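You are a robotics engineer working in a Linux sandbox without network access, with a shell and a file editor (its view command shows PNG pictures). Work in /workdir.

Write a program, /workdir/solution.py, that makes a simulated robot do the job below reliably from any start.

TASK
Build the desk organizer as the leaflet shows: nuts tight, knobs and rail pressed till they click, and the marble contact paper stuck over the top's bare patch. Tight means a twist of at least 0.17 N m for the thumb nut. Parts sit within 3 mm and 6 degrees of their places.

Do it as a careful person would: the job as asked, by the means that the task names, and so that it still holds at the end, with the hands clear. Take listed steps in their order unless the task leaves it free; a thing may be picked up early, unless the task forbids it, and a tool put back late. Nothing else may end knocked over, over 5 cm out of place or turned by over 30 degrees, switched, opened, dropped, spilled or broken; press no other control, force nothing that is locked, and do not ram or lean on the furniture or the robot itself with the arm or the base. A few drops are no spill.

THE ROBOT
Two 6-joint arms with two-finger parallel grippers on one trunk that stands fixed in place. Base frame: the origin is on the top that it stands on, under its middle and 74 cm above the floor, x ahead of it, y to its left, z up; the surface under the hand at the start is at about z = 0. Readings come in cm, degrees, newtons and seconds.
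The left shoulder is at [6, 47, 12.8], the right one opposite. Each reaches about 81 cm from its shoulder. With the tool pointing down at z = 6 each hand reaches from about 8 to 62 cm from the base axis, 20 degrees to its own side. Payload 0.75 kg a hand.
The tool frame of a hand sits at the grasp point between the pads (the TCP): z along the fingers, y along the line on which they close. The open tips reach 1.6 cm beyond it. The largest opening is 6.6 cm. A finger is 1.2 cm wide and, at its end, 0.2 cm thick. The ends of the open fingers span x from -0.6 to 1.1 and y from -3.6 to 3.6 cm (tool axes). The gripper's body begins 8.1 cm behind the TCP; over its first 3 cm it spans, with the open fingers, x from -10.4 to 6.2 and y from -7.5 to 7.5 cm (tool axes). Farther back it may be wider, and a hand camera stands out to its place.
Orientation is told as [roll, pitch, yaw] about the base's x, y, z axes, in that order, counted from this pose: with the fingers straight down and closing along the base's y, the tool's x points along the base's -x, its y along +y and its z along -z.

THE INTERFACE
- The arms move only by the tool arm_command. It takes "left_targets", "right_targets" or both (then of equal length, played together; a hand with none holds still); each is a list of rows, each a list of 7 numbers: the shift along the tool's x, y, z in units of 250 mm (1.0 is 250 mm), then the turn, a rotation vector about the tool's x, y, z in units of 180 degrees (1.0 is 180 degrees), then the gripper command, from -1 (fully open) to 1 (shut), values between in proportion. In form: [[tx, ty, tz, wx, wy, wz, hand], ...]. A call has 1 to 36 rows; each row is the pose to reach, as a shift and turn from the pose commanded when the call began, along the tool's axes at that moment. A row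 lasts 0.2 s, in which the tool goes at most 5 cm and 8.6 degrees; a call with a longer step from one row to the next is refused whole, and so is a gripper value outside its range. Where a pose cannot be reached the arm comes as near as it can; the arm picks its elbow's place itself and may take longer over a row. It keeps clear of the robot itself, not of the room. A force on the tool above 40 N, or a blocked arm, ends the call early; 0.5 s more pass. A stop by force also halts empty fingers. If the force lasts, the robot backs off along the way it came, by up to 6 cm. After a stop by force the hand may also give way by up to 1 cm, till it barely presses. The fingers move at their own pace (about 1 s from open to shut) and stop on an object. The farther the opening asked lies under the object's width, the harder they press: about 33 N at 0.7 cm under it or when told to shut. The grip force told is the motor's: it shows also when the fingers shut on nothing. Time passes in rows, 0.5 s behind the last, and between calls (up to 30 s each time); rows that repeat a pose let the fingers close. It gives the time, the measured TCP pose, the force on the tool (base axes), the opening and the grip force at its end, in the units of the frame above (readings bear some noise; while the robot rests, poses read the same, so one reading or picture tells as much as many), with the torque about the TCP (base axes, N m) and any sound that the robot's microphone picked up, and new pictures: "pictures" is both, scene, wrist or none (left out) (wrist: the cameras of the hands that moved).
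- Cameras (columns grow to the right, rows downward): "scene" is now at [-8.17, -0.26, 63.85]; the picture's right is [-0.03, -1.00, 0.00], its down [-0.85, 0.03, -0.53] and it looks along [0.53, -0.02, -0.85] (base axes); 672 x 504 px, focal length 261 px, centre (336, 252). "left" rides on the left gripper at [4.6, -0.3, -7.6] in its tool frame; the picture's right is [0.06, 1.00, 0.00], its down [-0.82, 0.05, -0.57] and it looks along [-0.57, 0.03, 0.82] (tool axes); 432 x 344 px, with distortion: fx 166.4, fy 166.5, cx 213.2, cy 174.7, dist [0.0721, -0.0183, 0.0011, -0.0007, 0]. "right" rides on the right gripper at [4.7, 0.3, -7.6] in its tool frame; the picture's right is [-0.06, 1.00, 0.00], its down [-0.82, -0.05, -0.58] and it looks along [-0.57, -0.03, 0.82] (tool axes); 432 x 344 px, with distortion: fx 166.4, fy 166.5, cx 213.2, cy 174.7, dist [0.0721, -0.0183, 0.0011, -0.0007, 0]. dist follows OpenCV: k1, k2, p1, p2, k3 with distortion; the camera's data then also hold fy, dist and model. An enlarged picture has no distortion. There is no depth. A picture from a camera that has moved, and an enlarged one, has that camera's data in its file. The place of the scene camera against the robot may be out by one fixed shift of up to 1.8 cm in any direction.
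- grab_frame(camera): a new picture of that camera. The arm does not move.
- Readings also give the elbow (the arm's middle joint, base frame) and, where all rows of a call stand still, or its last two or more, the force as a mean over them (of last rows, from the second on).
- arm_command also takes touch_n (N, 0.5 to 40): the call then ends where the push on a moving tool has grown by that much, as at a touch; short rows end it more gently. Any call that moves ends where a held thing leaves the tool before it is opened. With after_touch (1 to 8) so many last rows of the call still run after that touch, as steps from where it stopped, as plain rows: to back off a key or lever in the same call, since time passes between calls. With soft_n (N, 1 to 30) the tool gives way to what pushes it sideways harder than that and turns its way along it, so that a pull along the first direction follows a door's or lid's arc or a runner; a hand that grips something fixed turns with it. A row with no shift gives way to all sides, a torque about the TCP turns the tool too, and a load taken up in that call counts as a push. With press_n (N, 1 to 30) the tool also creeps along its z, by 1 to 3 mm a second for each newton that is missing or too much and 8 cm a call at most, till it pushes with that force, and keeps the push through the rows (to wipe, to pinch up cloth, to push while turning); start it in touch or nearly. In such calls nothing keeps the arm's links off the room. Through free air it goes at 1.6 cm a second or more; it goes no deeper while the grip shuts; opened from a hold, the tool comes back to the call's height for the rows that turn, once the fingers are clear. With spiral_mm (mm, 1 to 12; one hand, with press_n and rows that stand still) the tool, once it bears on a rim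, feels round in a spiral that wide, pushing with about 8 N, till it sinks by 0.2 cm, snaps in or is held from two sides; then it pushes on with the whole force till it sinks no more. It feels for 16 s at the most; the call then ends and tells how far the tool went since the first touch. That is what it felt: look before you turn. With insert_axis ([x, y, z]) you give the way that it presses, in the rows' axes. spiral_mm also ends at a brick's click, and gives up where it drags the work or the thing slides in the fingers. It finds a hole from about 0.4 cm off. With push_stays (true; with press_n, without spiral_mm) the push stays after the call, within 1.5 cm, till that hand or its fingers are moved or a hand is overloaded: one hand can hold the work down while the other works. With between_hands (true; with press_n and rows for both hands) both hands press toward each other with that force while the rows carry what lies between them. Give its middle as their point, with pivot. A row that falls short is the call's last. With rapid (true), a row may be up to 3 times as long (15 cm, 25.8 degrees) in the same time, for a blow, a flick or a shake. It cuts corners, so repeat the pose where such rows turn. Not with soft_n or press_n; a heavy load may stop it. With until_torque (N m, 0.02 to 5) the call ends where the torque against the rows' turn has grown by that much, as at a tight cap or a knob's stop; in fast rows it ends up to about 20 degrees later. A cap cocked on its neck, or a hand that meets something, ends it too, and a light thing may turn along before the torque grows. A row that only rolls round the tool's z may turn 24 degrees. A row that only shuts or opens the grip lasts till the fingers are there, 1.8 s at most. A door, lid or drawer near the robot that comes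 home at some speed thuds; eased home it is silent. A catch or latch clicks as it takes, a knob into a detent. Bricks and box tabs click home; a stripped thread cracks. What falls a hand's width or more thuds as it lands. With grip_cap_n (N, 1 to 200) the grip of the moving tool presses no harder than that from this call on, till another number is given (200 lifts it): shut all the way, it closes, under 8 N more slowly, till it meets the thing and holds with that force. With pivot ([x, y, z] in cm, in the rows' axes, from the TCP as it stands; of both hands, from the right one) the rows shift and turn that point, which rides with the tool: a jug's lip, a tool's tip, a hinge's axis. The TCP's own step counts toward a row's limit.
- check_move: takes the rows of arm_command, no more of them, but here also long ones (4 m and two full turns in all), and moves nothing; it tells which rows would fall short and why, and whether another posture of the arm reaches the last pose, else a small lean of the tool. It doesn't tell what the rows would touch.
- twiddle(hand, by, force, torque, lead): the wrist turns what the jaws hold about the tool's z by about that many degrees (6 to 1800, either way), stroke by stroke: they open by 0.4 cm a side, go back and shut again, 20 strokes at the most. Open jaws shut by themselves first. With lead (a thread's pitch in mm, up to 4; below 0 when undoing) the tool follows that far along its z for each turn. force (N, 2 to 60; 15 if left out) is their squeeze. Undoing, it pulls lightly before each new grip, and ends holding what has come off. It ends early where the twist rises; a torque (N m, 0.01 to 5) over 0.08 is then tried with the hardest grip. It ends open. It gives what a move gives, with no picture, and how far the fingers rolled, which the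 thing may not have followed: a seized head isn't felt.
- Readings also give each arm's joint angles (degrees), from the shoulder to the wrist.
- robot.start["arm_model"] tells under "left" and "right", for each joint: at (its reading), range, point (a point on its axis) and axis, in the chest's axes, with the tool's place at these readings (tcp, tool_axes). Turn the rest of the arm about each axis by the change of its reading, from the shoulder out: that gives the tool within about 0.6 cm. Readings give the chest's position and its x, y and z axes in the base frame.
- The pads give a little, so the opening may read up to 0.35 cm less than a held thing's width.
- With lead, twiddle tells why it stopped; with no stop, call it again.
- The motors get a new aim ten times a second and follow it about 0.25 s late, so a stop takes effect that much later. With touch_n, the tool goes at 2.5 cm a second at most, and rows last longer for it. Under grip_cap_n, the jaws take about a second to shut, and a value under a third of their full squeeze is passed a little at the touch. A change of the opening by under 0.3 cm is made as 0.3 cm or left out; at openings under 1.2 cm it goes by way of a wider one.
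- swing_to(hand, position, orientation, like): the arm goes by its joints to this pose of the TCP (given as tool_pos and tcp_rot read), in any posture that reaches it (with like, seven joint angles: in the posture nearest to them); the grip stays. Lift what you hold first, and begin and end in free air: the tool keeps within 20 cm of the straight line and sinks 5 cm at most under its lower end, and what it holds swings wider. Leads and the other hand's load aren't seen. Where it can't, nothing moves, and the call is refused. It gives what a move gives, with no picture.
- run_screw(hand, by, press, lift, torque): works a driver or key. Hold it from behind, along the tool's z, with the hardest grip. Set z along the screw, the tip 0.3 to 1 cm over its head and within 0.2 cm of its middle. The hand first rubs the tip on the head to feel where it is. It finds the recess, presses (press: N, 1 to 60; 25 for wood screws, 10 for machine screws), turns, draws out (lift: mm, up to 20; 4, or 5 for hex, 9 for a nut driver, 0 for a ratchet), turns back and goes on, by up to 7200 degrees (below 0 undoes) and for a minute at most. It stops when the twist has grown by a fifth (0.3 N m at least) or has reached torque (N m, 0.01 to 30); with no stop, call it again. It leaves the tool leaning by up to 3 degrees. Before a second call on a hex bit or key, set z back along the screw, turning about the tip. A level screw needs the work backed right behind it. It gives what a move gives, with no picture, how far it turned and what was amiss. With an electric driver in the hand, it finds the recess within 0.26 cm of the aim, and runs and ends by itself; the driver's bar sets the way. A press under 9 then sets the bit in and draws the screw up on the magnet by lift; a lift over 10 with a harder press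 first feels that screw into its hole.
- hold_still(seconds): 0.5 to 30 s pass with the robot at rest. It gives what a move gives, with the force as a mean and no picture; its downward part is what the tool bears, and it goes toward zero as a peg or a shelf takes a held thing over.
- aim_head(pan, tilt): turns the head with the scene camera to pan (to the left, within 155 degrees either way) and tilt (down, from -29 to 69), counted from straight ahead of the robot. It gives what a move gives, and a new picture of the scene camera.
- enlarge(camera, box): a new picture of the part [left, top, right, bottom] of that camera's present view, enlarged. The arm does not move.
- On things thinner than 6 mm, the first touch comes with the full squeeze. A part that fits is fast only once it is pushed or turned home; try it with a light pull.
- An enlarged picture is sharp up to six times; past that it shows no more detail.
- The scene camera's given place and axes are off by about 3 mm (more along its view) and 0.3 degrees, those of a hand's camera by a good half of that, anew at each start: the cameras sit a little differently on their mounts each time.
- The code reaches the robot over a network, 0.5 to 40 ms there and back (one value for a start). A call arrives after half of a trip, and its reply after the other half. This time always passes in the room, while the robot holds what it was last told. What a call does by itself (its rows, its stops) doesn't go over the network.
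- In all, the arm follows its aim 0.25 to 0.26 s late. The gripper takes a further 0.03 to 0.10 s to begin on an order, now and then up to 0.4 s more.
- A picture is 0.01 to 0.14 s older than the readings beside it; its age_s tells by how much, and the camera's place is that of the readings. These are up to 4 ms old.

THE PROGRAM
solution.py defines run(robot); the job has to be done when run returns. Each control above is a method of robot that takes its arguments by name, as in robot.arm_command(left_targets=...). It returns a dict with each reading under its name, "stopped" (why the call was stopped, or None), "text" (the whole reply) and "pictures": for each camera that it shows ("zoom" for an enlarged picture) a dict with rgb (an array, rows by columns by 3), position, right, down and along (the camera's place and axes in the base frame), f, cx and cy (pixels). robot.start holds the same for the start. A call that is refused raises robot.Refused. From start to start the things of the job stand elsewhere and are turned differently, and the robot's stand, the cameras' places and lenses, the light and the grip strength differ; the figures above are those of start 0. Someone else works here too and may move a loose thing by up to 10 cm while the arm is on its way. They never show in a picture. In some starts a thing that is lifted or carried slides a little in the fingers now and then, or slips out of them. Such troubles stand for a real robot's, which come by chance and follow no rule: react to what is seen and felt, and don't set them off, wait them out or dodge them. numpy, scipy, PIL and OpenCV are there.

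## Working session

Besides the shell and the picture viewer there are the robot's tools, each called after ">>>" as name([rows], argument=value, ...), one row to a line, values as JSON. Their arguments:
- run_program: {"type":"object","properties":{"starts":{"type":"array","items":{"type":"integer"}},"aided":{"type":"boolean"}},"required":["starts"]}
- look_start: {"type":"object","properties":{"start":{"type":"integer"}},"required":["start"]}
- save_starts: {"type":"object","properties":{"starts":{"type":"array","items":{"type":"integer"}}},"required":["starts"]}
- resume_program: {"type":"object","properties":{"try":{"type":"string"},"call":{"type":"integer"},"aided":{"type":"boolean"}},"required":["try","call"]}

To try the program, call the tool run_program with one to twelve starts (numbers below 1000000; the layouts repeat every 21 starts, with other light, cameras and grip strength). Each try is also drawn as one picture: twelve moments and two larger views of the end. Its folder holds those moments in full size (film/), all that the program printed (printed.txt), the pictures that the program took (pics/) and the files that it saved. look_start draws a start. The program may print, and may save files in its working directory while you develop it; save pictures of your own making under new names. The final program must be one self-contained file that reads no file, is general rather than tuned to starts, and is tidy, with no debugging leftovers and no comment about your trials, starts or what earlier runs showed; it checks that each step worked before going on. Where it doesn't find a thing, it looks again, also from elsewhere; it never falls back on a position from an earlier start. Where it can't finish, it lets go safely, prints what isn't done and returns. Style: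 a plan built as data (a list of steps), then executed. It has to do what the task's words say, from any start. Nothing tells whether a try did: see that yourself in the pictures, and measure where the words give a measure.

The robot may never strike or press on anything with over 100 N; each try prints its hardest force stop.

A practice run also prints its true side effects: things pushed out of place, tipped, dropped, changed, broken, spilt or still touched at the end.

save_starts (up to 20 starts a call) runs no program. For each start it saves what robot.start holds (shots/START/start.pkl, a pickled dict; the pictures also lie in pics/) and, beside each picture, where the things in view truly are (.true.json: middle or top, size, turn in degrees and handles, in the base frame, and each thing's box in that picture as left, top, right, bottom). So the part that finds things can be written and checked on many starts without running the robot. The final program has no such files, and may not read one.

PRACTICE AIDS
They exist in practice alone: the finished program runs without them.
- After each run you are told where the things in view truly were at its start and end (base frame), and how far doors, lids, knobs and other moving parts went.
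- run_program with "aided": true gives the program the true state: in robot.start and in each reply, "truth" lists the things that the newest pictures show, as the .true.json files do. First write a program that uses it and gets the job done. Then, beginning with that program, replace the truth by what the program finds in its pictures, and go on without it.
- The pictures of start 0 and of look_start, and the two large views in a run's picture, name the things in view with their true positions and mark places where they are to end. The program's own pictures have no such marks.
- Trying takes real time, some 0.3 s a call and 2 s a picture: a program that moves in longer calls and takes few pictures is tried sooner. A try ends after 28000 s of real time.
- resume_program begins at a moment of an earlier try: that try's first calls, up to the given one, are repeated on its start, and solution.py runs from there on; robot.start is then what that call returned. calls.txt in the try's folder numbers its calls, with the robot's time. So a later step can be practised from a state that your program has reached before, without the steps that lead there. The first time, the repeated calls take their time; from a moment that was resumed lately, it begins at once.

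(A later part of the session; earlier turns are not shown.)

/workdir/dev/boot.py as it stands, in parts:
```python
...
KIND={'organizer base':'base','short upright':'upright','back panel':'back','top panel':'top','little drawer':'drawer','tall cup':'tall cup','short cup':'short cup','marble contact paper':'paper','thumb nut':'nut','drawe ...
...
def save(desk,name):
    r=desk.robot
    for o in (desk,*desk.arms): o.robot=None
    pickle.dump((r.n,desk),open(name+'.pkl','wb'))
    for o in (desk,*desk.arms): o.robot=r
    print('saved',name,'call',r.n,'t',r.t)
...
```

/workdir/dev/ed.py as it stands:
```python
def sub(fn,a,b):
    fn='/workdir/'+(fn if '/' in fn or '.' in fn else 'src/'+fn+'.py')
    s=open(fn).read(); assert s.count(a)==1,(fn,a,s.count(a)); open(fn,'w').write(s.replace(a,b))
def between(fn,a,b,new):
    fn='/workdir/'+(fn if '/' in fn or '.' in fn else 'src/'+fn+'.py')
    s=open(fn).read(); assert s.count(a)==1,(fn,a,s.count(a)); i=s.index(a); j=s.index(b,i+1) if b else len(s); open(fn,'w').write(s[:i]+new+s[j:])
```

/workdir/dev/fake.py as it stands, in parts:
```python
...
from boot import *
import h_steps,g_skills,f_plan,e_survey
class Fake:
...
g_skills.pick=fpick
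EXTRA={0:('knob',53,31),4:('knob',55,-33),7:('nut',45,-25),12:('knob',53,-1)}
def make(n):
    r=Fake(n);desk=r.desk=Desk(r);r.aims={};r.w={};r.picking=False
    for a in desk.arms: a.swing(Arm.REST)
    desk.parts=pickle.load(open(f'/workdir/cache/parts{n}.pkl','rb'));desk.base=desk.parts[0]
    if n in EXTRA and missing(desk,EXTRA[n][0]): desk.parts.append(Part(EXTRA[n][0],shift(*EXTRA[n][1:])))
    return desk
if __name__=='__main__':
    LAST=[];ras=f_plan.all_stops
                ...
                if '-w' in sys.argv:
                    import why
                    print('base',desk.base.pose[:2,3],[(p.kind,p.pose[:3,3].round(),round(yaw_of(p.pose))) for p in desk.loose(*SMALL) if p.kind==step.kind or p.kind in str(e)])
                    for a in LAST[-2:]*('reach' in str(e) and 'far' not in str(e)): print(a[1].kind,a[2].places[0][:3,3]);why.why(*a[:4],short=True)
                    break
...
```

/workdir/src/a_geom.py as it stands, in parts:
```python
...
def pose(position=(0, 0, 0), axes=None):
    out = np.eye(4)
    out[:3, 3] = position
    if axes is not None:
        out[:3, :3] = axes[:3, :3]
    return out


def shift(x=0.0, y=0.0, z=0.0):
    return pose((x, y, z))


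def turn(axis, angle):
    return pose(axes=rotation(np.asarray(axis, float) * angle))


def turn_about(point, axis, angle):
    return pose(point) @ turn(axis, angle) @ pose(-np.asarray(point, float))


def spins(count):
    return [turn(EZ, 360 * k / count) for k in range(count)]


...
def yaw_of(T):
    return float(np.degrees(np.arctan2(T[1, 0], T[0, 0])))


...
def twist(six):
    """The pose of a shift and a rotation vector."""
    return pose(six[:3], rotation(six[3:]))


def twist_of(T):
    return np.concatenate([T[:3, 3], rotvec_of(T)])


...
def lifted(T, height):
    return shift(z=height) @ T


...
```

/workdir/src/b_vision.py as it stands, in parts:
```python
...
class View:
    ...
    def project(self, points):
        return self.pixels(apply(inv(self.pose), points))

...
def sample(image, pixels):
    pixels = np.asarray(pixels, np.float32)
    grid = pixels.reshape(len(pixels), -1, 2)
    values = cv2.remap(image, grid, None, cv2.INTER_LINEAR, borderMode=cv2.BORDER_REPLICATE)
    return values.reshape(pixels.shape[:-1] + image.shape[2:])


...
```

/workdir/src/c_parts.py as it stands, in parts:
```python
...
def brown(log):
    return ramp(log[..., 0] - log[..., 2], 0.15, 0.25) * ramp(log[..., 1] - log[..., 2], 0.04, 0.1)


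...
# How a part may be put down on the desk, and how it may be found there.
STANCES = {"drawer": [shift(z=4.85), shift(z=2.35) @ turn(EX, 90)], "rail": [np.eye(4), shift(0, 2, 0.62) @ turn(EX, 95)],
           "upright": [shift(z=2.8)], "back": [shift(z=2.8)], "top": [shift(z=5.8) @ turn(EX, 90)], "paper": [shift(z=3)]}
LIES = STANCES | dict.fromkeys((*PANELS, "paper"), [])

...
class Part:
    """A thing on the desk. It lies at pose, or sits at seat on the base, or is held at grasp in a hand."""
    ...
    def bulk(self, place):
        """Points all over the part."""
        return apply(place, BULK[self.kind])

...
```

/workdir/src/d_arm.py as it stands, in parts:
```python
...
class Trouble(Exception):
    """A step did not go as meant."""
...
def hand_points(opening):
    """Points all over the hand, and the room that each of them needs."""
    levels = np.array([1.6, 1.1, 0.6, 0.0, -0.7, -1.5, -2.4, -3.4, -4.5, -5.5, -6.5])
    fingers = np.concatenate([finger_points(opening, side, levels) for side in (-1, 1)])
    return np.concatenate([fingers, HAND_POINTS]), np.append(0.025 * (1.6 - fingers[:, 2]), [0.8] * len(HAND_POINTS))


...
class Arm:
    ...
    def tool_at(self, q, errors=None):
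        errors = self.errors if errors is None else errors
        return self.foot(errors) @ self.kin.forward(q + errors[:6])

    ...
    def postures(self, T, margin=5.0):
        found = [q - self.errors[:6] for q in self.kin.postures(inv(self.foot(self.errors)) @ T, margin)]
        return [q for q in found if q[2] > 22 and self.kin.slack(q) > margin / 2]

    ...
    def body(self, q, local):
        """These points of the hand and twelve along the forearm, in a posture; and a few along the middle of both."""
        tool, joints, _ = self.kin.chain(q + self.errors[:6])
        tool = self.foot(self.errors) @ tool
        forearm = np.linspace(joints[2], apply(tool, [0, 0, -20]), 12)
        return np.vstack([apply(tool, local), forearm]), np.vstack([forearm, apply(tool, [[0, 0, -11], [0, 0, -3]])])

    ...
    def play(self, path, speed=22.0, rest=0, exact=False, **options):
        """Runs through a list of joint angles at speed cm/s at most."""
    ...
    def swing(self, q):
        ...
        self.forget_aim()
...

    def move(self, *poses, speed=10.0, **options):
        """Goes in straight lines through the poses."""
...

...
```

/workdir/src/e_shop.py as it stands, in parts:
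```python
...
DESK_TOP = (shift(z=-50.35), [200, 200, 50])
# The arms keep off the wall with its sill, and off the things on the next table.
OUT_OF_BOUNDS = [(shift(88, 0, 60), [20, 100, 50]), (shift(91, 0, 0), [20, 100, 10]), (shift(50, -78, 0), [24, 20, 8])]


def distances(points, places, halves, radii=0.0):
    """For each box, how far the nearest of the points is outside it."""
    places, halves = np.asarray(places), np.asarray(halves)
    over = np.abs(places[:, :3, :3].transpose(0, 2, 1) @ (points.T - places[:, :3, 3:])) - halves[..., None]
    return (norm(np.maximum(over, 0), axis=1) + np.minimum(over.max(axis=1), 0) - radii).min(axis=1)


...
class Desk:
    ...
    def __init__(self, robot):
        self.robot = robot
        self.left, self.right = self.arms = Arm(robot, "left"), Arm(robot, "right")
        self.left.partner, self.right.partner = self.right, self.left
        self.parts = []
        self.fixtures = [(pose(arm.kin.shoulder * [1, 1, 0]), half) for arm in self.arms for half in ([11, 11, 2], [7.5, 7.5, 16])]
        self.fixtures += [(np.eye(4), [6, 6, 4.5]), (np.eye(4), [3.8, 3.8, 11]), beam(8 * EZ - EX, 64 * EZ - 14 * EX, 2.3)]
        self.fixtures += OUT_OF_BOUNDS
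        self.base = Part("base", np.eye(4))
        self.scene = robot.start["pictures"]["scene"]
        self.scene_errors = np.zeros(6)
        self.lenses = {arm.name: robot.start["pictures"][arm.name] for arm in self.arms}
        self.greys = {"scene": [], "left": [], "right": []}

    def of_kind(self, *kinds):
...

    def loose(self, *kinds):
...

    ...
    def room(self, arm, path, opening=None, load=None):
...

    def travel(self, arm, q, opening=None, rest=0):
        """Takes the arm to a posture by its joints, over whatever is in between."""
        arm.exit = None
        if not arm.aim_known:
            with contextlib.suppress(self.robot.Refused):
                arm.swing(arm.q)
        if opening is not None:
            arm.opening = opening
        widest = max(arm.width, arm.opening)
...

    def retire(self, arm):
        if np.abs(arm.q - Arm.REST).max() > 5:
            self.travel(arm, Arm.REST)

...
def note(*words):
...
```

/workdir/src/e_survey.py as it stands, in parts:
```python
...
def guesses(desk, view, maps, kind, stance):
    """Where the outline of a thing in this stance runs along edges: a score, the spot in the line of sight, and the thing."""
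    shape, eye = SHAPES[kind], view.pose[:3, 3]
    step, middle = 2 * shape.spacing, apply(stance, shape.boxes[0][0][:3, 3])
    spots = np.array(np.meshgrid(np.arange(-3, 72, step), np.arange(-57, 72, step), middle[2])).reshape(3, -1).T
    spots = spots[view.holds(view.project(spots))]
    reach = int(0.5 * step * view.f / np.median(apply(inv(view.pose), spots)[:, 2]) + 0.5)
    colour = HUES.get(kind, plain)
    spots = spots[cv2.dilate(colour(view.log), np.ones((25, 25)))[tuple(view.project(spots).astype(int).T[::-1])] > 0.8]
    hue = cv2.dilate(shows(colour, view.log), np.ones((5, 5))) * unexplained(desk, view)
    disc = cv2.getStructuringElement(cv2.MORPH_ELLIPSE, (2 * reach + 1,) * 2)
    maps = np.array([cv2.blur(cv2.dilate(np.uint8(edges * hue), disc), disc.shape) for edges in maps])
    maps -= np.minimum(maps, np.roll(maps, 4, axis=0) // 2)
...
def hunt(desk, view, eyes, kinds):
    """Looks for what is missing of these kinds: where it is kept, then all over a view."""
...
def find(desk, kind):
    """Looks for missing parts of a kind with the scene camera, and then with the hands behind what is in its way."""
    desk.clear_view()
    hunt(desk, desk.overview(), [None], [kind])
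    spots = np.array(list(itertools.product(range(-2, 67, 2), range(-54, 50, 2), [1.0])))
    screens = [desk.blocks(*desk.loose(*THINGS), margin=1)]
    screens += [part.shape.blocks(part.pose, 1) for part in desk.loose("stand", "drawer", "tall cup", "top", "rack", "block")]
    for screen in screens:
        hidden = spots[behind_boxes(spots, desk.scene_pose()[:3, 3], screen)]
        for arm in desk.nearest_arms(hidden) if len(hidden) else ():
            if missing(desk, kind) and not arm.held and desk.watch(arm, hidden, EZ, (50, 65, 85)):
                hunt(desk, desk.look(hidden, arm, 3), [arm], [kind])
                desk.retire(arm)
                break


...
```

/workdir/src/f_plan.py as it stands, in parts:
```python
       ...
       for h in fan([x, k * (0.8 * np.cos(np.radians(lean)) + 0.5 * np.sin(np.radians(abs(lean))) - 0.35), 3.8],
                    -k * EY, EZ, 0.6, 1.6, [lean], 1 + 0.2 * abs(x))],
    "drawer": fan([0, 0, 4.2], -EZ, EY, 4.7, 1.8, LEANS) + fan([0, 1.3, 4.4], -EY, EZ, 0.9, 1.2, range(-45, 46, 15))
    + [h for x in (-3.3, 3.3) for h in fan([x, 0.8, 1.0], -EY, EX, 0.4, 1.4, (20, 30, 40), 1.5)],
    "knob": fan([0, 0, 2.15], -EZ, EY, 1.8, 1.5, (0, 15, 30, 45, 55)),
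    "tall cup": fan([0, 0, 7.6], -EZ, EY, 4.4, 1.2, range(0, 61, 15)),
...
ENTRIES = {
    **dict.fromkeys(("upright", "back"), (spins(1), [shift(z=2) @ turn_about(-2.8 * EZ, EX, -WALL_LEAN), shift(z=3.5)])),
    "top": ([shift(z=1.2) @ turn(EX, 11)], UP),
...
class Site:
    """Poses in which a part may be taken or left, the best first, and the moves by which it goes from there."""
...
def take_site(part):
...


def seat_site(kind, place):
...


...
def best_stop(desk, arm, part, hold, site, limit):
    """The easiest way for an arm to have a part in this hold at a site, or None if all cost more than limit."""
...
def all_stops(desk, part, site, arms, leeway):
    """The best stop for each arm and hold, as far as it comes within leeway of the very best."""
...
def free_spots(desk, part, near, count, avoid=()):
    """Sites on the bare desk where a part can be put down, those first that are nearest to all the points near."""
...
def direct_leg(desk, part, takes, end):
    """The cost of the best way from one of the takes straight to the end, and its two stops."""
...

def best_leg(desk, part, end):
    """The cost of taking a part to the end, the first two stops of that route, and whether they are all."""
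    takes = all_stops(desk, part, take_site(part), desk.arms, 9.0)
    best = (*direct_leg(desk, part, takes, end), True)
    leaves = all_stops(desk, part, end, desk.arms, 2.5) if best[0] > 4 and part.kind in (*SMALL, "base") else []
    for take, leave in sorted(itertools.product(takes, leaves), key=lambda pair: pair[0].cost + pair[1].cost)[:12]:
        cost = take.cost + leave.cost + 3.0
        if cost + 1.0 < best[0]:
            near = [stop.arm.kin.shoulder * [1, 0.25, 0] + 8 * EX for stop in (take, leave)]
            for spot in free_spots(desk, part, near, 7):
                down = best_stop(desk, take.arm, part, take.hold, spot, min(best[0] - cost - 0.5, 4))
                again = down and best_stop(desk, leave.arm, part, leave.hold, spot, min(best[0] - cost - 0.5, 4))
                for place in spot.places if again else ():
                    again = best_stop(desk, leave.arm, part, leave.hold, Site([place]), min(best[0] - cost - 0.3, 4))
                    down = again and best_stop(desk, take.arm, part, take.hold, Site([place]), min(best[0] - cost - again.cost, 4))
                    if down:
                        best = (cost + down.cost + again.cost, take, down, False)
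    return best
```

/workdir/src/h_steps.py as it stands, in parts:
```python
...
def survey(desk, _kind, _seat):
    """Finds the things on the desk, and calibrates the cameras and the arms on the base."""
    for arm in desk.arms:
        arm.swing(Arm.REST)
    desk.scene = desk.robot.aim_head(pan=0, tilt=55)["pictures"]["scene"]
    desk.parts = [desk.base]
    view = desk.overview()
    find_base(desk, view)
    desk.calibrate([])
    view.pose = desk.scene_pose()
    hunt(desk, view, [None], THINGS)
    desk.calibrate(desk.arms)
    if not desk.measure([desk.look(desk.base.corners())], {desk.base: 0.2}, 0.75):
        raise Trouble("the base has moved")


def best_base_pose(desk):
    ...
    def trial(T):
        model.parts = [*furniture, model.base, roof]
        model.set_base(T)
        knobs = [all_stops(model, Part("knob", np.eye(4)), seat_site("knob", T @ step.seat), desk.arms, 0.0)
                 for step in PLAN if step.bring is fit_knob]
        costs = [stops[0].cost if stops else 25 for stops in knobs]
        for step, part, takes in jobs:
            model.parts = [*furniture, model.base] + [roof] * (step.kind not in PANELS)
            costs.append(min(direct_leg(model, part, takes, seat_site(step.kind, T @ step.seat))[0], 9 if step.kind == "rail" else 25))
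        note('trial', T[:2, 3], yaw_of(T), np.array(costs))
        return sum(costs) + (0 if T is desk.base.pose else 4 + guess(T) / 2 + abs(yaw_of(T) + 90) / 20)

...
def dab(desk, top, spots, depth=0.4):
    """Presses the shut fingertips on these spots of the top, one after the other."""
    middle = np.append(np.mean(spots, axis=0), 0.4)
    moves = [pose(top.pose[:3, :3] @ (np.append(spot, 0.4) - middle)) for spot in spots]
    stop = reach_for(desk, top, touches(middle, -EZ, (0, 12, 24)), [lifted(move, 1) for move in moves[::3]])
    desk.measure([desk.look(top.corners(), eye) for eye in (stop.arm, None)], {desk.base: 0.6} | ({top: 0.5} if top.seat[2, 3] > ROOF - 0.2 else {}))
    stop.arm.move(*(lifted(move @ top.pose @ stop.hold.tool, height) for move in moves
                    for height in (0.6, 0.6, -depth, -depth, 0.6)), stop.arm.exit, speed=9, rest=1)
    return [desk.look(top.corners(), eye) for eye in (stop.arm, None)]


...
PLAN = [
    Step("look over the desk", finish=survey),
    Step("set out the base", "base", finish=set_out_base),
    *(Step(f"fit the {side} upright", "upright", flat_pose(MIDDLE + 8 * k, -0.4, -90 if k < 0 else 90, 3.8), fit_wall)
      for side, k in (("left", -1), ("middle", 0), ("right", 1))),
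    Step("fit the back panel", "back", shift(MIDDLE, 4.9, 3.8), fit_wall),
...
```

```bash
cd /workdir/dev; python3 - <<'E'
from boot import *
for n in range(20):
    d,v,t=pickle.load(open(f'/workdir/cache/over{n+21}.pkl','rb'))
    parts=pickle.load(open(f'/workdir/cache/parts{n}.pkl','rb'))
    A,B=[],[]
    for x in t:
        k=KIND.get(x['name'])
        if k in ('drawer','nut','knob','tall cup','short cup','upright','top'):
            p=min((p for p in parts if p.kind==k),key=lambda p:norm(p.pose[:2,3]-x['centre'][:2]))
            if norm(p.pose[:2,3]-x['centre'][:2])<4: A.append([*p.pose[:2,3],1]);B.append(x['centre'][:2])
    M=np.linalg.lstsq(np.array(A),np.array(B),rcond=None)[0]
    for p in parts: p.pose=twist(twist_of(p.pose));p.pose[:2,3]=np.append(p.pose[:2,3],1)@M
    pickle.dump(parts,open(f'/workdir/cache/parts{n}.pkl','wb'))
E
cat > /tmp/e.py <<'E'
from ed import *
sub('e_shop','''[(shift(88, 0, 60), [20, 100, 50]), (shift(91, 0, 0), [20, 100, 10]),''','''[(shift(88, 0, 65), [20, 100, 50]), (shift(92, 0, 0), [20, 100, 15]),''')
sub('e_shop','''        self.fixtures = [(pose(arm.kin.shoulder * [1, 1, 0]), half) for arm in self.arms for half in ([11, 11, 2], [7.5, 7.5, 16])]''',
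'''        self.fixtures = [(pose(arm.kin.shoulder * [1, 1, 0]), half) for arm in self.arms
                         for half in ([10.3, 10.3, 1], [6.5, 6.5, 8.5], [5.5, 5.5, 16])]''')
sub('f_plan','''(spins(1), [shift(z=2) @ turn_about(-2.8 * EZ, EX, -WALL_LEAN), shift(z=3.5)])),''',
'''(spins(1), [shift(z=2.8) @ turn(EY, dip) @ turn_about(-2.8 * EZ, EX, -WALL_LEAN)
                                                     for dip in (-6, 6)] + [shift(z=3.5)])),''')
between('e_shop','    def travel(self, arm','    def retire','''    def free_way(self, arm, start, end, opening):
        """Postures from start to end, raised at the shoulder over whatever is in between, and the room at each; or None."""
        load = arm.held.bulk(arm.held.grasp) if arm.held else None
        count = int(max(np.abs(end - start).max() / 6, gap(arm.tool_at(start), arm.tool_at(end))[0] / 2.5)) + 2
        straight = np.linspace(start, end, count)
        ends = [min(self.room(arm, [q], opening, load), 3.0) - 0.3 for q in (start, end)]
        places = np.array([arm.tool_at(q)[:3, 3] for q in straight])
        wanted = np.minimum(2.7, np.minimum(ends[0] + 0.2 * norm(places - places[0], axis=1),
                                            ends[1] + 0.2 * norm(places - places[-1], axis=1)))
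        steps, shoulder = np.abs(np.arange(count) - np.arange(count)[:, None]), np.eye(6)[1]
        raises, rooms, tried = np.zeros(count), np.zeros(count), np.full(count, -1.0)
        while (raises != tried).any():
            for k in np.flatnonzero(raises != tried):
                rooms[k], tried[k] = self.room(arm, [straight[k] - raises[k] * shoulder], opening, load), raises[k]
            raises = (raises + 3 * (rooms < wanted) - 2.5 * np.maximum(steps - 1, 0)).max(axis=1)
            if raises.max() > 45:
                return None
        return [*zip(straight - raises[:, None] * shoulder, np.minimum(rooms, np.append(ends[0], rooms[:-1]))), (end, ends[1])]

    def travel(self, arm, q, opening=None, rest=0):
        """Takes the arm to a posture by its joints, if need be by way of postures in which it is drawn up."""
        arm.exit = None
        if not arm.aim_known:
            with contextlib.suppress(self.robot.Refused):
                arm.swing(arm.q)
        if opening is not None:
            arm.opening = opening
        drawn_up = [np.where([1, 0, 0, 0, 0, 1], end, Arm.REST) for end in (arm.goal, q)]
        for detour in ([], drawn_up[:1], drawn_up[1:], drawn_up):
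            ways = [self.free_way(arm, *ends, max(arm.width, arm.opening)) for ends in itertools.pairwise([arm.goal, *detour, q])]
            if all(ways):
                path, rooms = zip(*sum(ways, []))
                arm.play(path, np.interp(rooms, [1.5, 4.5], [8, 24]), rest)
                if np.abs(arm.q - q).max() > 6:
                    note('posture missed', arm.q, q)
                    arm.swing(q)
                return
        raise Trouble(f"the {arm.name} arm finds no free way")

''')
sub('h_steps','''[lifted(move, 1) for move in moves[::3]])''','''
                     [pose(1.15 * move[:3, 3] + EZ) for move in sorted(moves, key=lambda move: -norm(move[:3, 3]))[:4]])''')
sub('h_steps','''(0, 12, 24)), 
''','''(0, 12, 24)),
''')
sub('dev/fake.py',"0:('knob',53,31)","0:('knob',53,30)")
E
python3 - < /tmp/e.py; (python3 fake.py -w $(seq 0 9) > /tmp/o1 2>&1 & python3 fake.py -w $(seq 10 19) > /tmp/o2 2>&1; wait); cat /tmp/o1 /tmp/o2 | cut -c1-220 | head -c 6000
```

```text
0 <32,1,-87:10> nut*R6 papeR5 PARK:drawer drawL6 PARK:knob [7s] draw*R5 sim 862 cpu 30
1 <23,3,-12:7> <29,3,-90:9> <30,2,-75:9> <28,1,-60:9> <25,-1,-45:9> baseR4 PARK:knob [6s] nut*R4 draw*R4 draw*R5 sim 891 cpu 34
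base [26.701  2.   ] [('rail', array([40., 11.,  1.]), 130)]
rail [40.011 10.742  0.618]
   l {'FIX+rac': 16, 'FIX': 10, 'FIX+lea': 10, '.': 54, 'FIX+lea+rac': 2, 'FIX+blo+rac': 2, 'FIX+top+rac': 8, 'top+rac': 6, 'top': 10, '3': 10, '2': 12, 'FIX+top+blo+rac': 2, 'FIX+top+blo': 2, 'top+rac+blo': 2, 'blo': 10
rail [31.306  5.392  6.744]
   l {'1': 12, '0': 40, 'top': 9, 'nut+rac+upr+top': 4, 'bas+nut+rac+upr+top': 2, 'nut+top+upr': 2, 'bas+nut+upr+top': 6, 'nut+upr+top': 3, 'top+upr': 17, 'upr+top': 27, 'path': 5, '2': 8, 'nut+bac+top': 2, 'bas+upr+nut+
   r {'1': 14, '0': 32, 'path': 4, 'top': 6, '.': 20, 'top+dra': 6, '7': 4, '6': 4, 'dra': 2, 'upr+top': 16, 'upr+upr+top': 6, 'top+upr': 14, 'bas+upr+nut+top': 2, 'bas+upr+nut+upr+top': 2, 'nut+upr+top+upr': 2, 'bas+upr
2 <27,2,-90:19> <29,1,-90:20> <27,-1,-75:17> <25,-2,-60:16> <23,-4,-45:12> [7s] 
   !!press the rail in: no rail is in sight and within reach fit_rail:242>__init__:143>fetch:101
 sim 518 cpu 42
3 <31,-2,-88:11> topL5 nut*R4 papeR5 PARK:drawer sim 837 cpu 27
4 <32,-11,-90:20> <31,-7,-90:18> <30,-7,-75:17> <27,-8,-60:17> <24,-6,-45:13> baseR8 PARK:nut baseR4 PARK:short cup [7s] papeR4 draw*R4 [7s] draw*R5 knobR4 sim 908 cpu 34
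base [26. -3.] []
nut [30.808 -7.808  7.6  ]
   r {'0': 1}
paper [ 40.77  -37.555   6.01 ]
   r {'FIX+sho': 2, 'FIX': 18}
5 <32,-10,-95:68> <30,-5,-90:45> <30,-5,-75:65> <27,-4,-60:65> <26,-3,-45:40> [7s] 
   !!stick the paper over the patch: no paper is in sight and within reach lay_paper:214>__init__:143>fetch:101
 sim 483 cpu 17
6 <32,-6,94:85> <30,-4,-90:10> <31,-4,-75:32> <28,-5,-60:32> <25,1,-45:9> topL4 nut*R4 draw*R4 [6s] draw*R5 knobR4 knobL4 sim 892 cpu 37
7 <28,-2,-91:13> nut*R5 nutR5 PARK:drawer draw*R5 [10s] draw*R5 sim 880 cpu 43
8 <33,0,-94:11> draw*R5 [12s] draw*R9 drawR5 PARK:knob [9s] sim 849 cpu 45
9 <25,3,-106:10> nut*R4 papeR5 PARK:drawer draw*R5 draw*R5 knobL4 sim 884 cpu 39
10 <30,1,-89:15> nut*R4 railL6 draw*R9 drawR5 PARK:short cup [14s] draw*R6 knobR4 knobR4 sim 897 cpu 42
11 <17,11,-90:13> nut*R4 railL5 draw*R6 knob*R6 sim 877 cpu 27
12 <34,4,-90:13> topL8 PARK:rail topL4 nut*R4 drawR8 PARK:short cup drawR4 [23s] draw*R5 knob*L8 sim 888 cpu 53
13 <28,2,-90:11> nut*R4 papeR5 PARK:drawer drawR4 drawR4 sim 839 cpu 30
14 <31,-4,-90:12> topL5 nut*R4 drawR7 PARK:knob [7s] draw*R9 drawL5 PARK:short cup [6s] sim 864 cpu 37
base [26.319 -4.126] [('knob', array([35.,  1., -0.]), 0), ('knob', array([ 49., -10.,  -0.]), 0)]
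knob [ 48.931 -10.48   -0.   ]
   l {'.': 6, '1': 1, 'dra+blo+bac+top': 1, 'blo': 1, 'FIX+bas+rai+dra+kno+bac+blo': 1}
   r {'0': 7, '3': 1, 'lea': 1, 'FIX+lea': 1}
knob [22.01   3.297  3.96 ]
   l {'FIX': 8, 'FIX+bas': 1, '1': 1}
   r {'FIX': 6, 'FIX+bas': 3, '1': 1}
15 <26,-4,-90:12> topL4 draw*R5 [6s] draw*R5 (R4) 
   !!press the left knob in: no knob is in sight and within reach fit_knob:308>__init__:143>fetch:101
 sim 714 cpu 55
base [21. -4.] [('drawer', array([ 44., -41.,   5.]), 155), ('drawer', array([ 44., -21.,   5.]), 0)]
drawer [ 44.   -21.     4.85]
   l {'.': 38, 'lea': 1, 'top': 2, 'path': 1, 'bas+rai+upr+bac+top': 1, 'bas+rai+bac+upr+top': 1}
   r {'sta': 1, '1': 4, '0': 11, '.': 21, 'path': 2, 'top': 1, 'bas+rai+upr+bac+top': 1, 'bas+rai+nut+bac+upr+top': 1, 'blo': 1, 'lea': 1}
drawer [13.663  0.309  4.1  ]
   l {'FIX': 22, '.': 14, 'path': 6, 'FIX+tal': 2}
   r {'.': 2, 'FIX': 20, 'FIX+tal': 11, 'FIX+sho+tal': 2, 'FIX+bas+kno+tal+sho': 1, 'path': 8}
16 <23,1,86:36> <24,1,-90:57> <23,-4,-75:40> <21,-4,-60:11> <30,1,-45:8> baseR5 PARK:drawer [10s] 
   !!slide the left drawer in: no drawer is in sight and within reach fit_drawer:268>__init__:143>fetch:101
 sim 597 cpu 30
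17 <21,0,102:82> <30,1,-90:11> <30,1,-75:9> <29,-1,-60:11> <28,-5,-45:8> [9s] topL4 nut*R4 draw*R5 [11s] draw*R5 sim 884 cpu 50
18 <23,6,-128:11> <30,1,-90:10> <30,1,-75:10> <29,-1,-60:12> <27,-3,-45:8> [8s] nut*R4 draw*R5 sim 873 cpu 43
19 <31,1,-90:10> nut*R4 [6s] draw*R6 knobL4 sim 838 cpu 41
```

```bash
cd /workdir/dev; python3 - <<'E'
from fake import *
desk=make(5);p=desk.of_kind('paper')[0];a=desk.right
print(p.pose[:3,3],yaw_of(p.pose))
d,v,t=pickle.load(open('/workdir/cache/over26.pkl','rb'))
im=v.rgb[...,::-1].copy()
for i,h in enumerate(HOLDS['paper']):
    for q in a.postures(p.pose@h.tool):
        if q[4]>0:
            loc,r=hand_points(h.opening);pts=a.body(q,loc)[0];pl,hf=zip(*([DESK_TOP]+desk.fixtures))
            ds=distances(pts,pl,hf,np.append(r,[3.8]*12));low=pts[pts[:,2]<9]
            if i%2==0 or 1: print(i,q[3:].round(),ds.argmin(),ds.min().round(1),low[low[:,1].argmin()].round(1))
for n in (26,37,40,25,30):
    d,v,t=pickle.load(open(f'/workdir/cache/over{n}.pkl','rb'))
    xs=np.arange(20,70,1/8);ys=np.arange(-50,-80,-1/8)
    P=np.stack([*np.meshgrid(xs,ys),np.zeros((len(ys),len(xs)))],-1)
    o=cv2.remap(v.rgb[...,::-1].copy(),v.project(P).astype(np.float32),None,cv2.INTER_CUBIC);o[::40]=o[:,::40]=(0,0,255)
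    im=o if n==26 else np.hstack([im,o]) if n!=30 else im
cv2.imwrite('/workdir/m.png',im)
E
```

```text
[ 40.77  -37.555   6.01 ] -87.83570243568609
0 [97. 69. 91.] 12 -0.4 [ 32.1 -57.6   4.1]
1 [ 96.  69. -88.] 12 -0.6 [ 32.4 -57.8   4.2]
2 [ 78.  72. 106.] 12 -1.5 [ 35.1 -58.7   4.7]
3 [ 78.  72. -73.] 12 -1.7 [ 35.4 -58.9   4.8]
4 [ 63.  79. 117.] 12 -1.9 [ 38.3 -59.1   4.9]
5 [ 63.  79. -62.] 12 -2.0 [ 38.6 -59.2   5. ]
6 [ 52.  88. 125.] 12 -1.7 [ 35.7 -58.9   4.8]
7 [ 53.  88. -55.] 12 -1.7 [ 36.1 -58.9   4.8]
8 [ 44.  98. 130.] 12 -2.0 [ 38.9 -59.2   5. ]
9 [ 44.  98. -50.] 12 -1.8 [ 39.3 -59.    4.9]
10 [97. 60. 90.] 12 -0.5 [ 32.1 -57.7   6.5]
11 [ 96.  60. -89.] 12 -0.7 [ 32.4 -57.9   6.6]
12 [ 75.  64. 108.] 12 -1.5 [ 35.1 -58.7   7.3]
13 [ 75.  64. -71.] 12 -1.4 [ 35.4 -58.9   7.4]
14 [ 59.  71. 121.] 12 -1.4 [ 38.3 -59.1   7.6]
15 [ 59.  72. -58.] 12 -1.4 [ 38.6 -59.1   7.6]
16 [ 48.  81. 130.] 12 -1.4 [ 35.7 -58.9   7.4]
17 [ 48.  82. -50.] 12 -1.4 [ 36.1 -58.9   7.4]
18 [ 39.  93. 136.] 12 -1.4 [ 38.9 -59.1   7.6]
19 [ 40.  93. -44.] 12 -1.4 [ 39.3 -59.    7.6]
```

View /workdir/m.png

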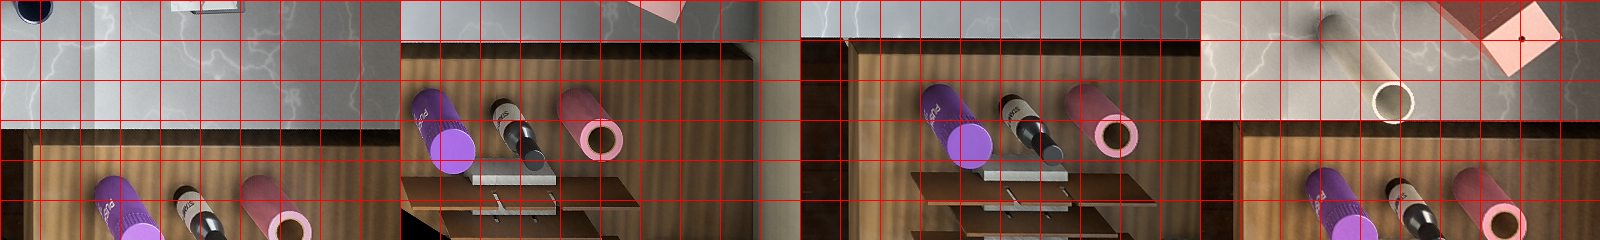

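```bash
cd /workdir/dev; python3 - <<'E'
from fake import *
for n in range(20):
    desk=make(n);d,v,t=pickle.load(open(f'/workdir/cache/over{n+21}.pkl','rb'))
    ys=np.arange(-40,-80,-.25);P=np.stack([*np.meshgrid(np.arange(30,60,.5),ys),np.zeros((len(ys),60))],-1)
    b=np.median(brown(sample(v.log,v.project(P))),axis=1);edge=ys[np.argmax(b>.8)]
    xs=np.arange(55,90,.25);P=np.stack([*np.meshgrid(xs,np.arange(edge-16,edge-3,.5)),np.zeros((26,len(xs)))],-1)
    g=np.median(sample(v.log,v.project(P))@[1,0,-1],axis=0);wall=xs[np.argmin(g[2:]-g[:-2])+1]
    print(n,edge,wall,*[f"{k} {p.pose[0,3]:.0f},{p.pose[1,3]:.0f},{yaw_of(p.pose):.0f}" for k in FURNITURE for p in desk.of_kind(k)])
E
```

```text
0 -53.5 75.25 rack 42,36,-81 stand 38,-27,-97 block 47,0,-89 leaflet 57,5,-90 bag 43,62,-90
1 -55.0 75.25 rack 39,35,-82 stand 38,-23,-96 block 46,2,-90 leaflet 57,7,-89 bag 43,62,90
2 -56.25 71.0 rack 32,33,-83 stand 36,-26,-89 block 41,2,-90 leaflet 53,-2,-90 bag 38,62,-90
3 -60.5 75.5 rack 31,27,-106 stand 29,-34,-93 block 44,-3,-91 leaflet 53,7,-92 bag 43,57,90
4 -65.25 76.5 rack 30,26,-65 stand 37,-37,-92 block 46,-8,-90 leaflet 58,-6,-90 bag 43,52,90
5 -66.25 74.5 rack 35,25,-95 stand 43,-37,-88 block 47,-8,-99 leaflet 56,-8,-87 bag 43,52,90
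6 -61.75 75.75 rack 39,27,-84 stand 38,-33,-95 block 46,-3,-90 leaflet 58,-3,-89 bag 43,57,-90
7 -62.0 70.25 rack 28,29,-82 stand 27,-35,-102 block 41,-3,-90 leaflet 53,-3,-90 bag 38,57,90
8 -57.0 77.25 rack 46,31,-114 stand 32,-28,-62 block 46,1,-87 leaflet 57,6,-91 bag 43,62,-90
9 -54.0 75.0 rack 48,36,-91 stand 45,-26,-87 block 46,2,-90 leaflet 58,2,-90 bag 43,62,-90
10 -56.5 74.75 rack 38,32,-110 stand 40,-26,-86 block 48,8,-114 leaflet 58,3,-90 bag 43,62,90
11 -55.5 74.25 rack 48,33,-76 stand 40,-29,-90 block 48,4,-91 leaflet 55,6,-89 bag 43,62,90
12 -56.5 75.5 rack 34,37,-88 stand 40,-27,-87 block 48,2,-100 leaflet 58,2,-90 bag 43,62,-90
13 -55.75 74.0 rack 45,32,-98 stand 41,-28,-81 block 42,8,-90 leaflet 57,7,-91 bag 43,62,-90
14 -61.75 74.75 rack 30,30,-88 stand 41,-31,-74 block 46,0,-88 leaflet 56,-4,-87 bag 43,57,-90
15 -60.0 71.0 rack 35,28,-81 stand 40,-30,-98 block 41,-3,-90 leaflet 53,-4,-91 bag 38,57,91
16 -55.5 64.0 rack 41,35,-85 stand 28,-31,-74 block 36,2,-90 leaflet 47,5,-87 bag 33,62,93
17 -56.0 73.75 rack 37,34,-90 stand 42,-28,-107 block 46,2,-90 leaflet 54,2,-83 bag 43,62,90
18 -54.25 73.75 rack 40,36,-92 stand 37,-28,-103 block 46,2,-90 leaflet 58,1,-90 bag 43,62,90
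19 -55.0 77.75 rack 44,30,-91 stand 41,-27,-75 block 46,2,-90 leaflet 57,13,-90 bag 43,62,90
```

```bash
cd /workdir/dev; cat > /tmp/e.py <<'E'
from ed import *
between('e_shop','# The arms keep off the wall','\n\ndef distances','''# The arms keep off the sill, the wall and the things on the next table. These boxes count from the bag.
SURROUNDINGS = [(shift(45, 0, 65), [20, 200, 50]), (shift(50, 0, 0), [20, 200, 15]), (shift(5, -142, 0), [28, 20, 8])]
''')
sub('e_shop','''        self.fixtures += OUT_OF_BOUNDS
''','')
sub('h_steps','''    hunt(desk, view, [None], THINGS)
''','''    hunt(desk, view, [None], THINGS)
    desk.fixtures += [(pose(bag.pose[:3, 3]) @ place, half) for bag in desk.of_kind("bag") for place, half in SURROUNDINGS]
''')
sub('dev/fake.py','''    return desk
''','''    desk.fixtures += [(pose(bag.pose[:3, 3]) @ place, half) for bag in desk.of_kind("bag") for place, half in SURROUNDINGS]
    return desk
''')
sub('dev/fake.py','''                    import why
''','''                    import why
                    r=desk.robot;r.n=0;save(desk,f'/tmp/f{n}')
''')
sub('e_survey','np.arange(-57, 72, step)','np.arange(-64, 72, step)')
sub('e_survey','range(-54, 50, 2)','range(-60, 50, 2)')
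between('h_steps','''        knobs = [all_stops(model''','''        for step, part, takes in jobs:''','''        fronts = [all_stops(model, Part(step.kind, lifted(T, 99)), seat_site(step.kind, T @ step.seat), desk.arms, 0.0)
                  for step in PLAN if step.bring in (fit_drawer, fit_knob)]
        costs = [stops[0].cost / 2 if stops else 25 for stops in fronts]
''')
E
python3 - < /tmp/e.py; (python3 fake.py -w 2 5 > /tmp/o1 2>&1 & python3 fake.py -w 15 16 > /tmp/o2 2>&1; wait); cat /tmp/o1 /tmp/o2 | grep -E '^[0-9]|!!' | cut -c1-220 | head -c 6000
python3 - <<'E'
from fake import *
for n,kind,k in ((2,'rail',11),(15,'knob',14)):
    _,desk=pickle.load(open(f'/tmp/f{n}.pkl','rb'));end=seat_site(kind,desk.base.pose@PLAN[k].seat)
    for part in desk.loose(kind):
        H=HOLDS[kind]
        takes=all_stops(desk,part,take_site(part),desk.arms,9.0);leaves=all_stops(desk,part,end,desk.arms,2.5)
        print(n,part.pose[:3,3].round(),'takes',[(s.arm.name[0],H.index(s.hold),round(s.cost)) for s in takes[:8]],'leaves',[(s.arm.name[0],H.index(s.hold),round(s.cost)) for s in leaves[:8]])
        for take,leave in sorted(itertools.product(takes, leaves), key=lambda pair: pair[0].cost + pair[1].cost)[:2]:
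            near = [stop.arm.kin.shoulder * [1, 0.25, 0] + 8 * EX for stop in (take, leave)]
            print([(s.places[0][:2,3].round().tolist(),len(s.places),*[(lambda b:b and round(b.cost))(best_stop(desk,t.arm,part,t.hold,s,20)) for t in (take,leave)]) for s in free_spots(desk,part,near,12)])
E
```

```text
2 <27,2,-90:18> <29,1,-90:19> <27,-1,-75:16> <25,-2,-60:15> <23,-4,-45:12> [8s] 
   !!press the rail in: no rail is in sight and within reach fit_rail:243>__init__:143>fetch:101
5 <32,-10,-95:44> <30,-5,-90:20> <30,-5,-75:40> <27,-4,-60:40> <26,-3,-45:16> [6s] papeR5 PARK:knob 
   !!press the rail in: no rail is in sight and within reach fit_rail:243>__init__:143>fetch:101
15 <26,-4,-90:10> topL4 draw*R5 draw*R5 (R4) 
   !!press the left knob in: no knob is in sight and within reach fit_knob:309>__init__:143>fetch:101
16 <23,1,86:35> <24,1,-90:81> <23,-4,-75:65> <21,-4,-60:34> <30,1,-45:7> baseR7 PARK:drawer [8s] nut*R5 drawR7 PARK:short cup [7s] sim 910 cpu 32
2 [40. 11.  1.] takes [('l', 99, 3), ('l', 117, 3), ('l', 115, 3), ('l', 97, 3), ('l', 63, 4), ('l', 153, 4), ('l', 65, 4), ('l', 155, 4)] leaves [('l', 26, 0), ('l', 27, 0), ('l', 24, 0), ('l', 29, 0), ('r', 25, 0), ('r', 28, 0), ('l', 25, 0), ('l', 28, 0)]
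[([12.0, 12.0], 16, 2, 0), ([11.0, 16.0], 24, 2, 0), ([14.0, 8.0], 4, None, 0), ([8.0, 12.0], 20, 2, 0), ([10.0, 21.0], 24, 2, 0), ([16.0, 18.0], 2, None, 0), ([8.0, 27.0], 34, 2, 0), ([16.0, 2.0], 4, None, 2), ([16.0, -6.0], 2, None, 0), ([11.0, -12.0], 24, 3, None), ([41.0, 18.0], 2, None, 0), ([8.0, -20.0], 30, None, None)]
[([12.0, 12.0], 16, 2, 0), ([11.0, 16.0], 24, 2, 0), ([14.0, 8.0], 4, None, 0), ([8.0, 12.0], 20, 2, 0), ([10.0, 21.0], 24, 2, 0), ([16.0, 18.0], 2, None, 0), ([8.0, 27.0], 34, 2, 0), ([16.0, 2.0], 4, None, 2), ([16.0, -6.0], 2, None, 0), ([11.0, -12.0], 24, 3, None), ([41.0, 18.0], 2, None, 0), ([8.0, -20.0], 30, None, None)]
15 [35.  1. -0.] takes [('l', 2, 1), ('l', 0, 2), ('l', 1, 2), ('r', 0, 2), ('r', 1, 2), ('r', 2, 2), ('l', 4, 7)] leaves [('r', 9, 3), ('l', 9, 3)]
[([12.0, 0.0], 1, 0, None), ([12.0, -4.0], 1, 0, None), ([12.0, 4.0], 1, 0, None), ([17.0, 0.0], 1, 0, None), ([12.0, 10.0], 1, 0, None), ([12.0, -10.0], 1, 0, None), ([17.0, -6.0], 1, 0, None), ([8.0, -15.0], 1, 0, None), ([8.0, 15.0], 1, 0, None), ([16.0, 16.0], 1, 0, None), ([11.0, -21.0], 1, None, None), ([11.0, 22.0], 1, 0, None)]
[([12.0, 12.0], 1, 0, None), ([12.0, 16.0], 1, 0, None), ([8.0, 15.0], 1, 0, None), ([12.0, 8.0], 1, 0, None), ([11.0, 21.0], 1, 0, None), ([17.0, 15.0], 1, 0, None), ([12.0, 2.0], 1, 0, None), ([11.0, 27.0], 1, 0, None), ([17.0, 22.0], 1, 0, None), ([12.0, -6.0], 1, 0, None), ([11.0, -14.0], 1, 0, None), ([14.0, 33.0], 1, 0, None)]
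15 [ 49. -10.  -0.] takes [('r', 2, 0), ('r', 3, 0), ('r', 0, 0), ('r', 1, 0), ('r', 4, 0), ('r', 5, 1), ('r', 6, 1), ('l', 6, 2)] leaves [('r', 9, 3), ('l', 9, 3)]
[([12.0, -12.0], 1, 0, None), ([11.0, -16.0], 1, 0, None), ([12.0, -8.0], 1, 0, None), ([8.0, -12.0], 1, 0, None), ([10.0, -21.0], 1, 0, None), ([17.0, -12.0], 1, 0, None), ([16.0, -18.0], 1, 0, None), ([12.0, -2.0], 1, 0, None), ([10.0, -27.0], 1, 0, None), ([18.0, -24.0], 1, 0, None), ([12.0, 6.0], 1, 0, None), ([10.0, 14.0], 1, 0, None)]
[([12.0, 0.0], 1, 0, None), ([12.0, -4.0], 1, 0, None), ([12.0, 4.0], 1, 0, None), ([17.0, 0.0], 1, 0, None), ([12.0, 10.0], 1, 0, None), ([12.0, -10.0], 1, 0, None), ([17.0, -6.0], 1, 0, None), ([8.0, -15.0], 1, 0, None), ([8.0, 15.0], 1, 0, None), ([16.0, 16.0], 1, None, None), ([11.0, -21.0], 1, 0, None), ([11.0, 22.0], 1, None, None)]
```

```bash
cd /workdir/dev; cat > /tmp/e.py <<'E'
from ed import *
between('f_plan','def best_leg(',None,'''def best_leg(desk, part, end):
    """The cost of taking a part to the end, the first two stops of that route, and whether they are all."""
    @functools.cache
    def spots(*arms):
        return free_spots(desk, part, [arm.kin.shoulder * [1, 0.25, 0] + 8 * EX for arm in arms], 8)

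    @functools.cache
    def halt(stop, spot, k=None):
        """A stop with the same arm and hold at a free spot, or at one of its places."""
        return best_stop(desk, stop.arm, part, stop.hold, spot if k is None else Site([spot.places[k]]), 4.0)

    takes = all_stops(desk, part, take_site(part), desk.arms, 9.0)
    best = (*direct_leg(desk, part, takes, end), True)
    leaves = all_stops(desk, part, end, desk.arms, 4.0) if best[0] > 4.5 and part.kind in (*SMALL, "base") else []
    for take, leave in sorted(itertools.product(takes, leaves), key=lambda pair: pair[0].cost + pair[1].cost):
        cost = take.cost + leave.cost + 3.0
        for spot in spots(take.arm, leave.arm) if cost + 1.5 < best[0] else ():
            for k in range(len(spot.places)) if cost + 1.5 < best[0] and halt(take, spot) and halt(leave, spot) else ():
                down = halt(leave, spot, k) and halt(take, spot, k)
                if down and cost + down.cost + halt(leave, spot, k).cost < best[0]:
                    best = (cost + down.cost + halt(leave, spot, k).cost, take, down, False)
    return best
''')
sub('f_plan','1.8, 1.5, (0, 15, 30, 45, 55)),','1.8, 1.5, (0, 15, 30, 45, 55))[:-1],')
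sub('c_parts','''"rail": [np.eye(4), shift(0, 2, 0.62) @ turn(EX, 95)],''','''"rail": [shift(0, 2, 0.62) @ turn(EX, 95)],''')
sub('c_parts','''LIES = STANCES | dict.fromkeys((*PANELS, "paper"), [])''','''LIES = STANCES | dict.fromkeys((*PANELS, "paper"), []) | {"rail": [np.eye(4), *STANCES["rail"]]}''')
E
python3 - < /tmp/e.py; (python3 fake.py -w 2 5 > /tmp/o1 2>&1 & python3 fake.py -w 15 12 > /tmp/o2 2>&1; wait); cat /tmp/o1 /tmp/o2 | cut -c1-220 | head -c 6000
```

```text
2 <27,2,-90:42> <29,1,-90:19> <27,-1,-75:39> <25,-2,-60:15> <23,-4,-45:12> baseR8 PARK:nut baseR4 PARK:short cup [12s] nut*L4 railL5 draw*R5 [7s] draw*R5 sim 945 cpu 43
saved /tmp/f5 call 0 t 572.9999999999974
base [26. -3.] [('rail', array([ 50., -13.,   1.]), 79)]
rail [ 49.915 -13.034   0.618]
   r {'.': 106, 'lea': 42, 'FIX+blo+lea': 4, 'dra+lea': 2, 'FIX+dra+lea': 6, 'FIX+sta+dra+lea': 2}
rail [26.849  2.657  6.7  ]
   l {'1': 26, '0': 40, 'top': 6, 'nut+upr+top': 2, 'bas+nut+upr+top': 4, 'FIX+nut+upr+top': 4, 'FIX+nut+top+upr': 2, 'FIX+bas+nut+upr+top': 4, 'path': 10, 'nut+bac+top': 2, 'bas+upr+nut+top+upr': 2, 'nut+upr+top+upr': 2
   r {'0': 50, '1': 2, 'top': 2, 'FIX+nut+upr+top': 6, 'FIX+bas+nut+upr+top': 8, 'FIX+nut+top+upr': 2, 'FIX+top+upr': 4, 'FIX+upr+top': 4, 'upr+upr+top': 6, 'upr+top': 18, 'top+upr': 16, 'bas+upr+nut+top': 4, 'bas+upr+nu
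5 <32,-10,-95:44> <30,-5,-90:20> <30,-5,-75:40> <27,-4,-60:40> <26,-3,-45:16> [8s] papeR5 PARK:knob 
   !!press the rail in: no rail is in sight and within reach fit_rail:243>__init__:143>fetch:101
 sim 573 cpu 24
saved /tmp/f15 call 0 t 0
base [26.319 -4.126] [('rail', array([42., 10., -0.]), -16)]
15 <26,-4,-90:58> <29,-4,-90:11> <26,-4,-75:56> <24,-6,-60:31> <24,-10,-45:10> baseR8 
   !!set out the base: the rail cannot be put out of the way set_out_base:64>fetch:104>park:81
 sim 0 cpu 10
saved /tmp/f12 call 0 t 158.3
base [34.31   3.723] [('rail', array([50.,  2.,  1.]), -100)]
12 <34,4,-90:13> topL8 
   !!lay the top on: the rail cannot be put out of the way fit_top:118>__init__:143>fetch:104>park:81
 sim 158 cpu 11
```

```bash
cd /workdir/dev; cat > /tmp/e.py <<'E'
from ed import *
sub('c_parts','''"rail": [shift(0, 2, 0.62) @ turn(EX, 95)],''','''"rail": [shift(0, 2, 0.62) @ turn(EX, 95), np.eye(4)],''')
sub('c_parts',''' | {"rail": [np.eye(4), *STANCES["rail"]]}''','')
sub('f_plan','''                    -k * EY, EZ, 0.6, 1.6, [lean], 1 + 0.2 * abs(x))],''','''                    -k * EY, EZ, 0.6, 1.6, [lean], 1 + 0.2 * abs(x))]
    + [h for x in (-7, 7) for k in (-1, 1) for h in fan([x, 0.45 * k, 2.1], -k * EY, EX, 0.6, 1.6, [0], 4)],''')
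E
python3 - < /tmp/e.py; (python3 fake.py -w 5 > /tmp/o1 2>&1 & python3 fake.py -w 15 12 > /tmp/o2 2>&1; wait); cat /tmp/o1 /tmp/o2 | cut -c1-220 | head -c 3000; grep '####' ../runs/044_start0/notes.txt
```

```text
5 <32,-10,-95:44> <30,-5,-90:20> <30,-5,-75:40> <27,-4,-60:40> <26,-3,-45:16> [7s] papeR5 PARK:knob rail*R14 railL4 [60s] drawR8 PARK:knob drawR4 knob*L5 sim 928 cpu 96
15 <26,-4,-90:58> <29,-4,-90:11> <26,-4,-75:56> <24,-6,-60:31> <24,-10,-45:10> baseR8 PARK:rail baseR4 PARK:knob [12s] topL12 PARK:rail topL8 PARK:knob topL4 draw*R5 [9s] drawR5 PARK:tall cup knob*R6 [10s] knob*R7 sim 99
12 <34,4,-90:13> topL8 PARK:rail topL4 nut*R4 draw*R6 [14s] draw*R9 drawR5 PARK:short cup [7s] knob*L8 sim 929 cpu 46
#### 0 look over the desk call 0 t 0 real 0 cpu 0
#### 1 set out the base call 73 t 106.6 real 222 cpu 50
#### 2 fit the left upright call 80 t 106.6 real 235 cpu 53
#### 3 fit the middle upright call 117 t 154.7 real 292 cpu 56
#### 4 fit the right upright call 155 t 197.8 real 351 cpu 59
#### 5 fit the back panel call 199 t 248.3 real 433 cpu 62
```

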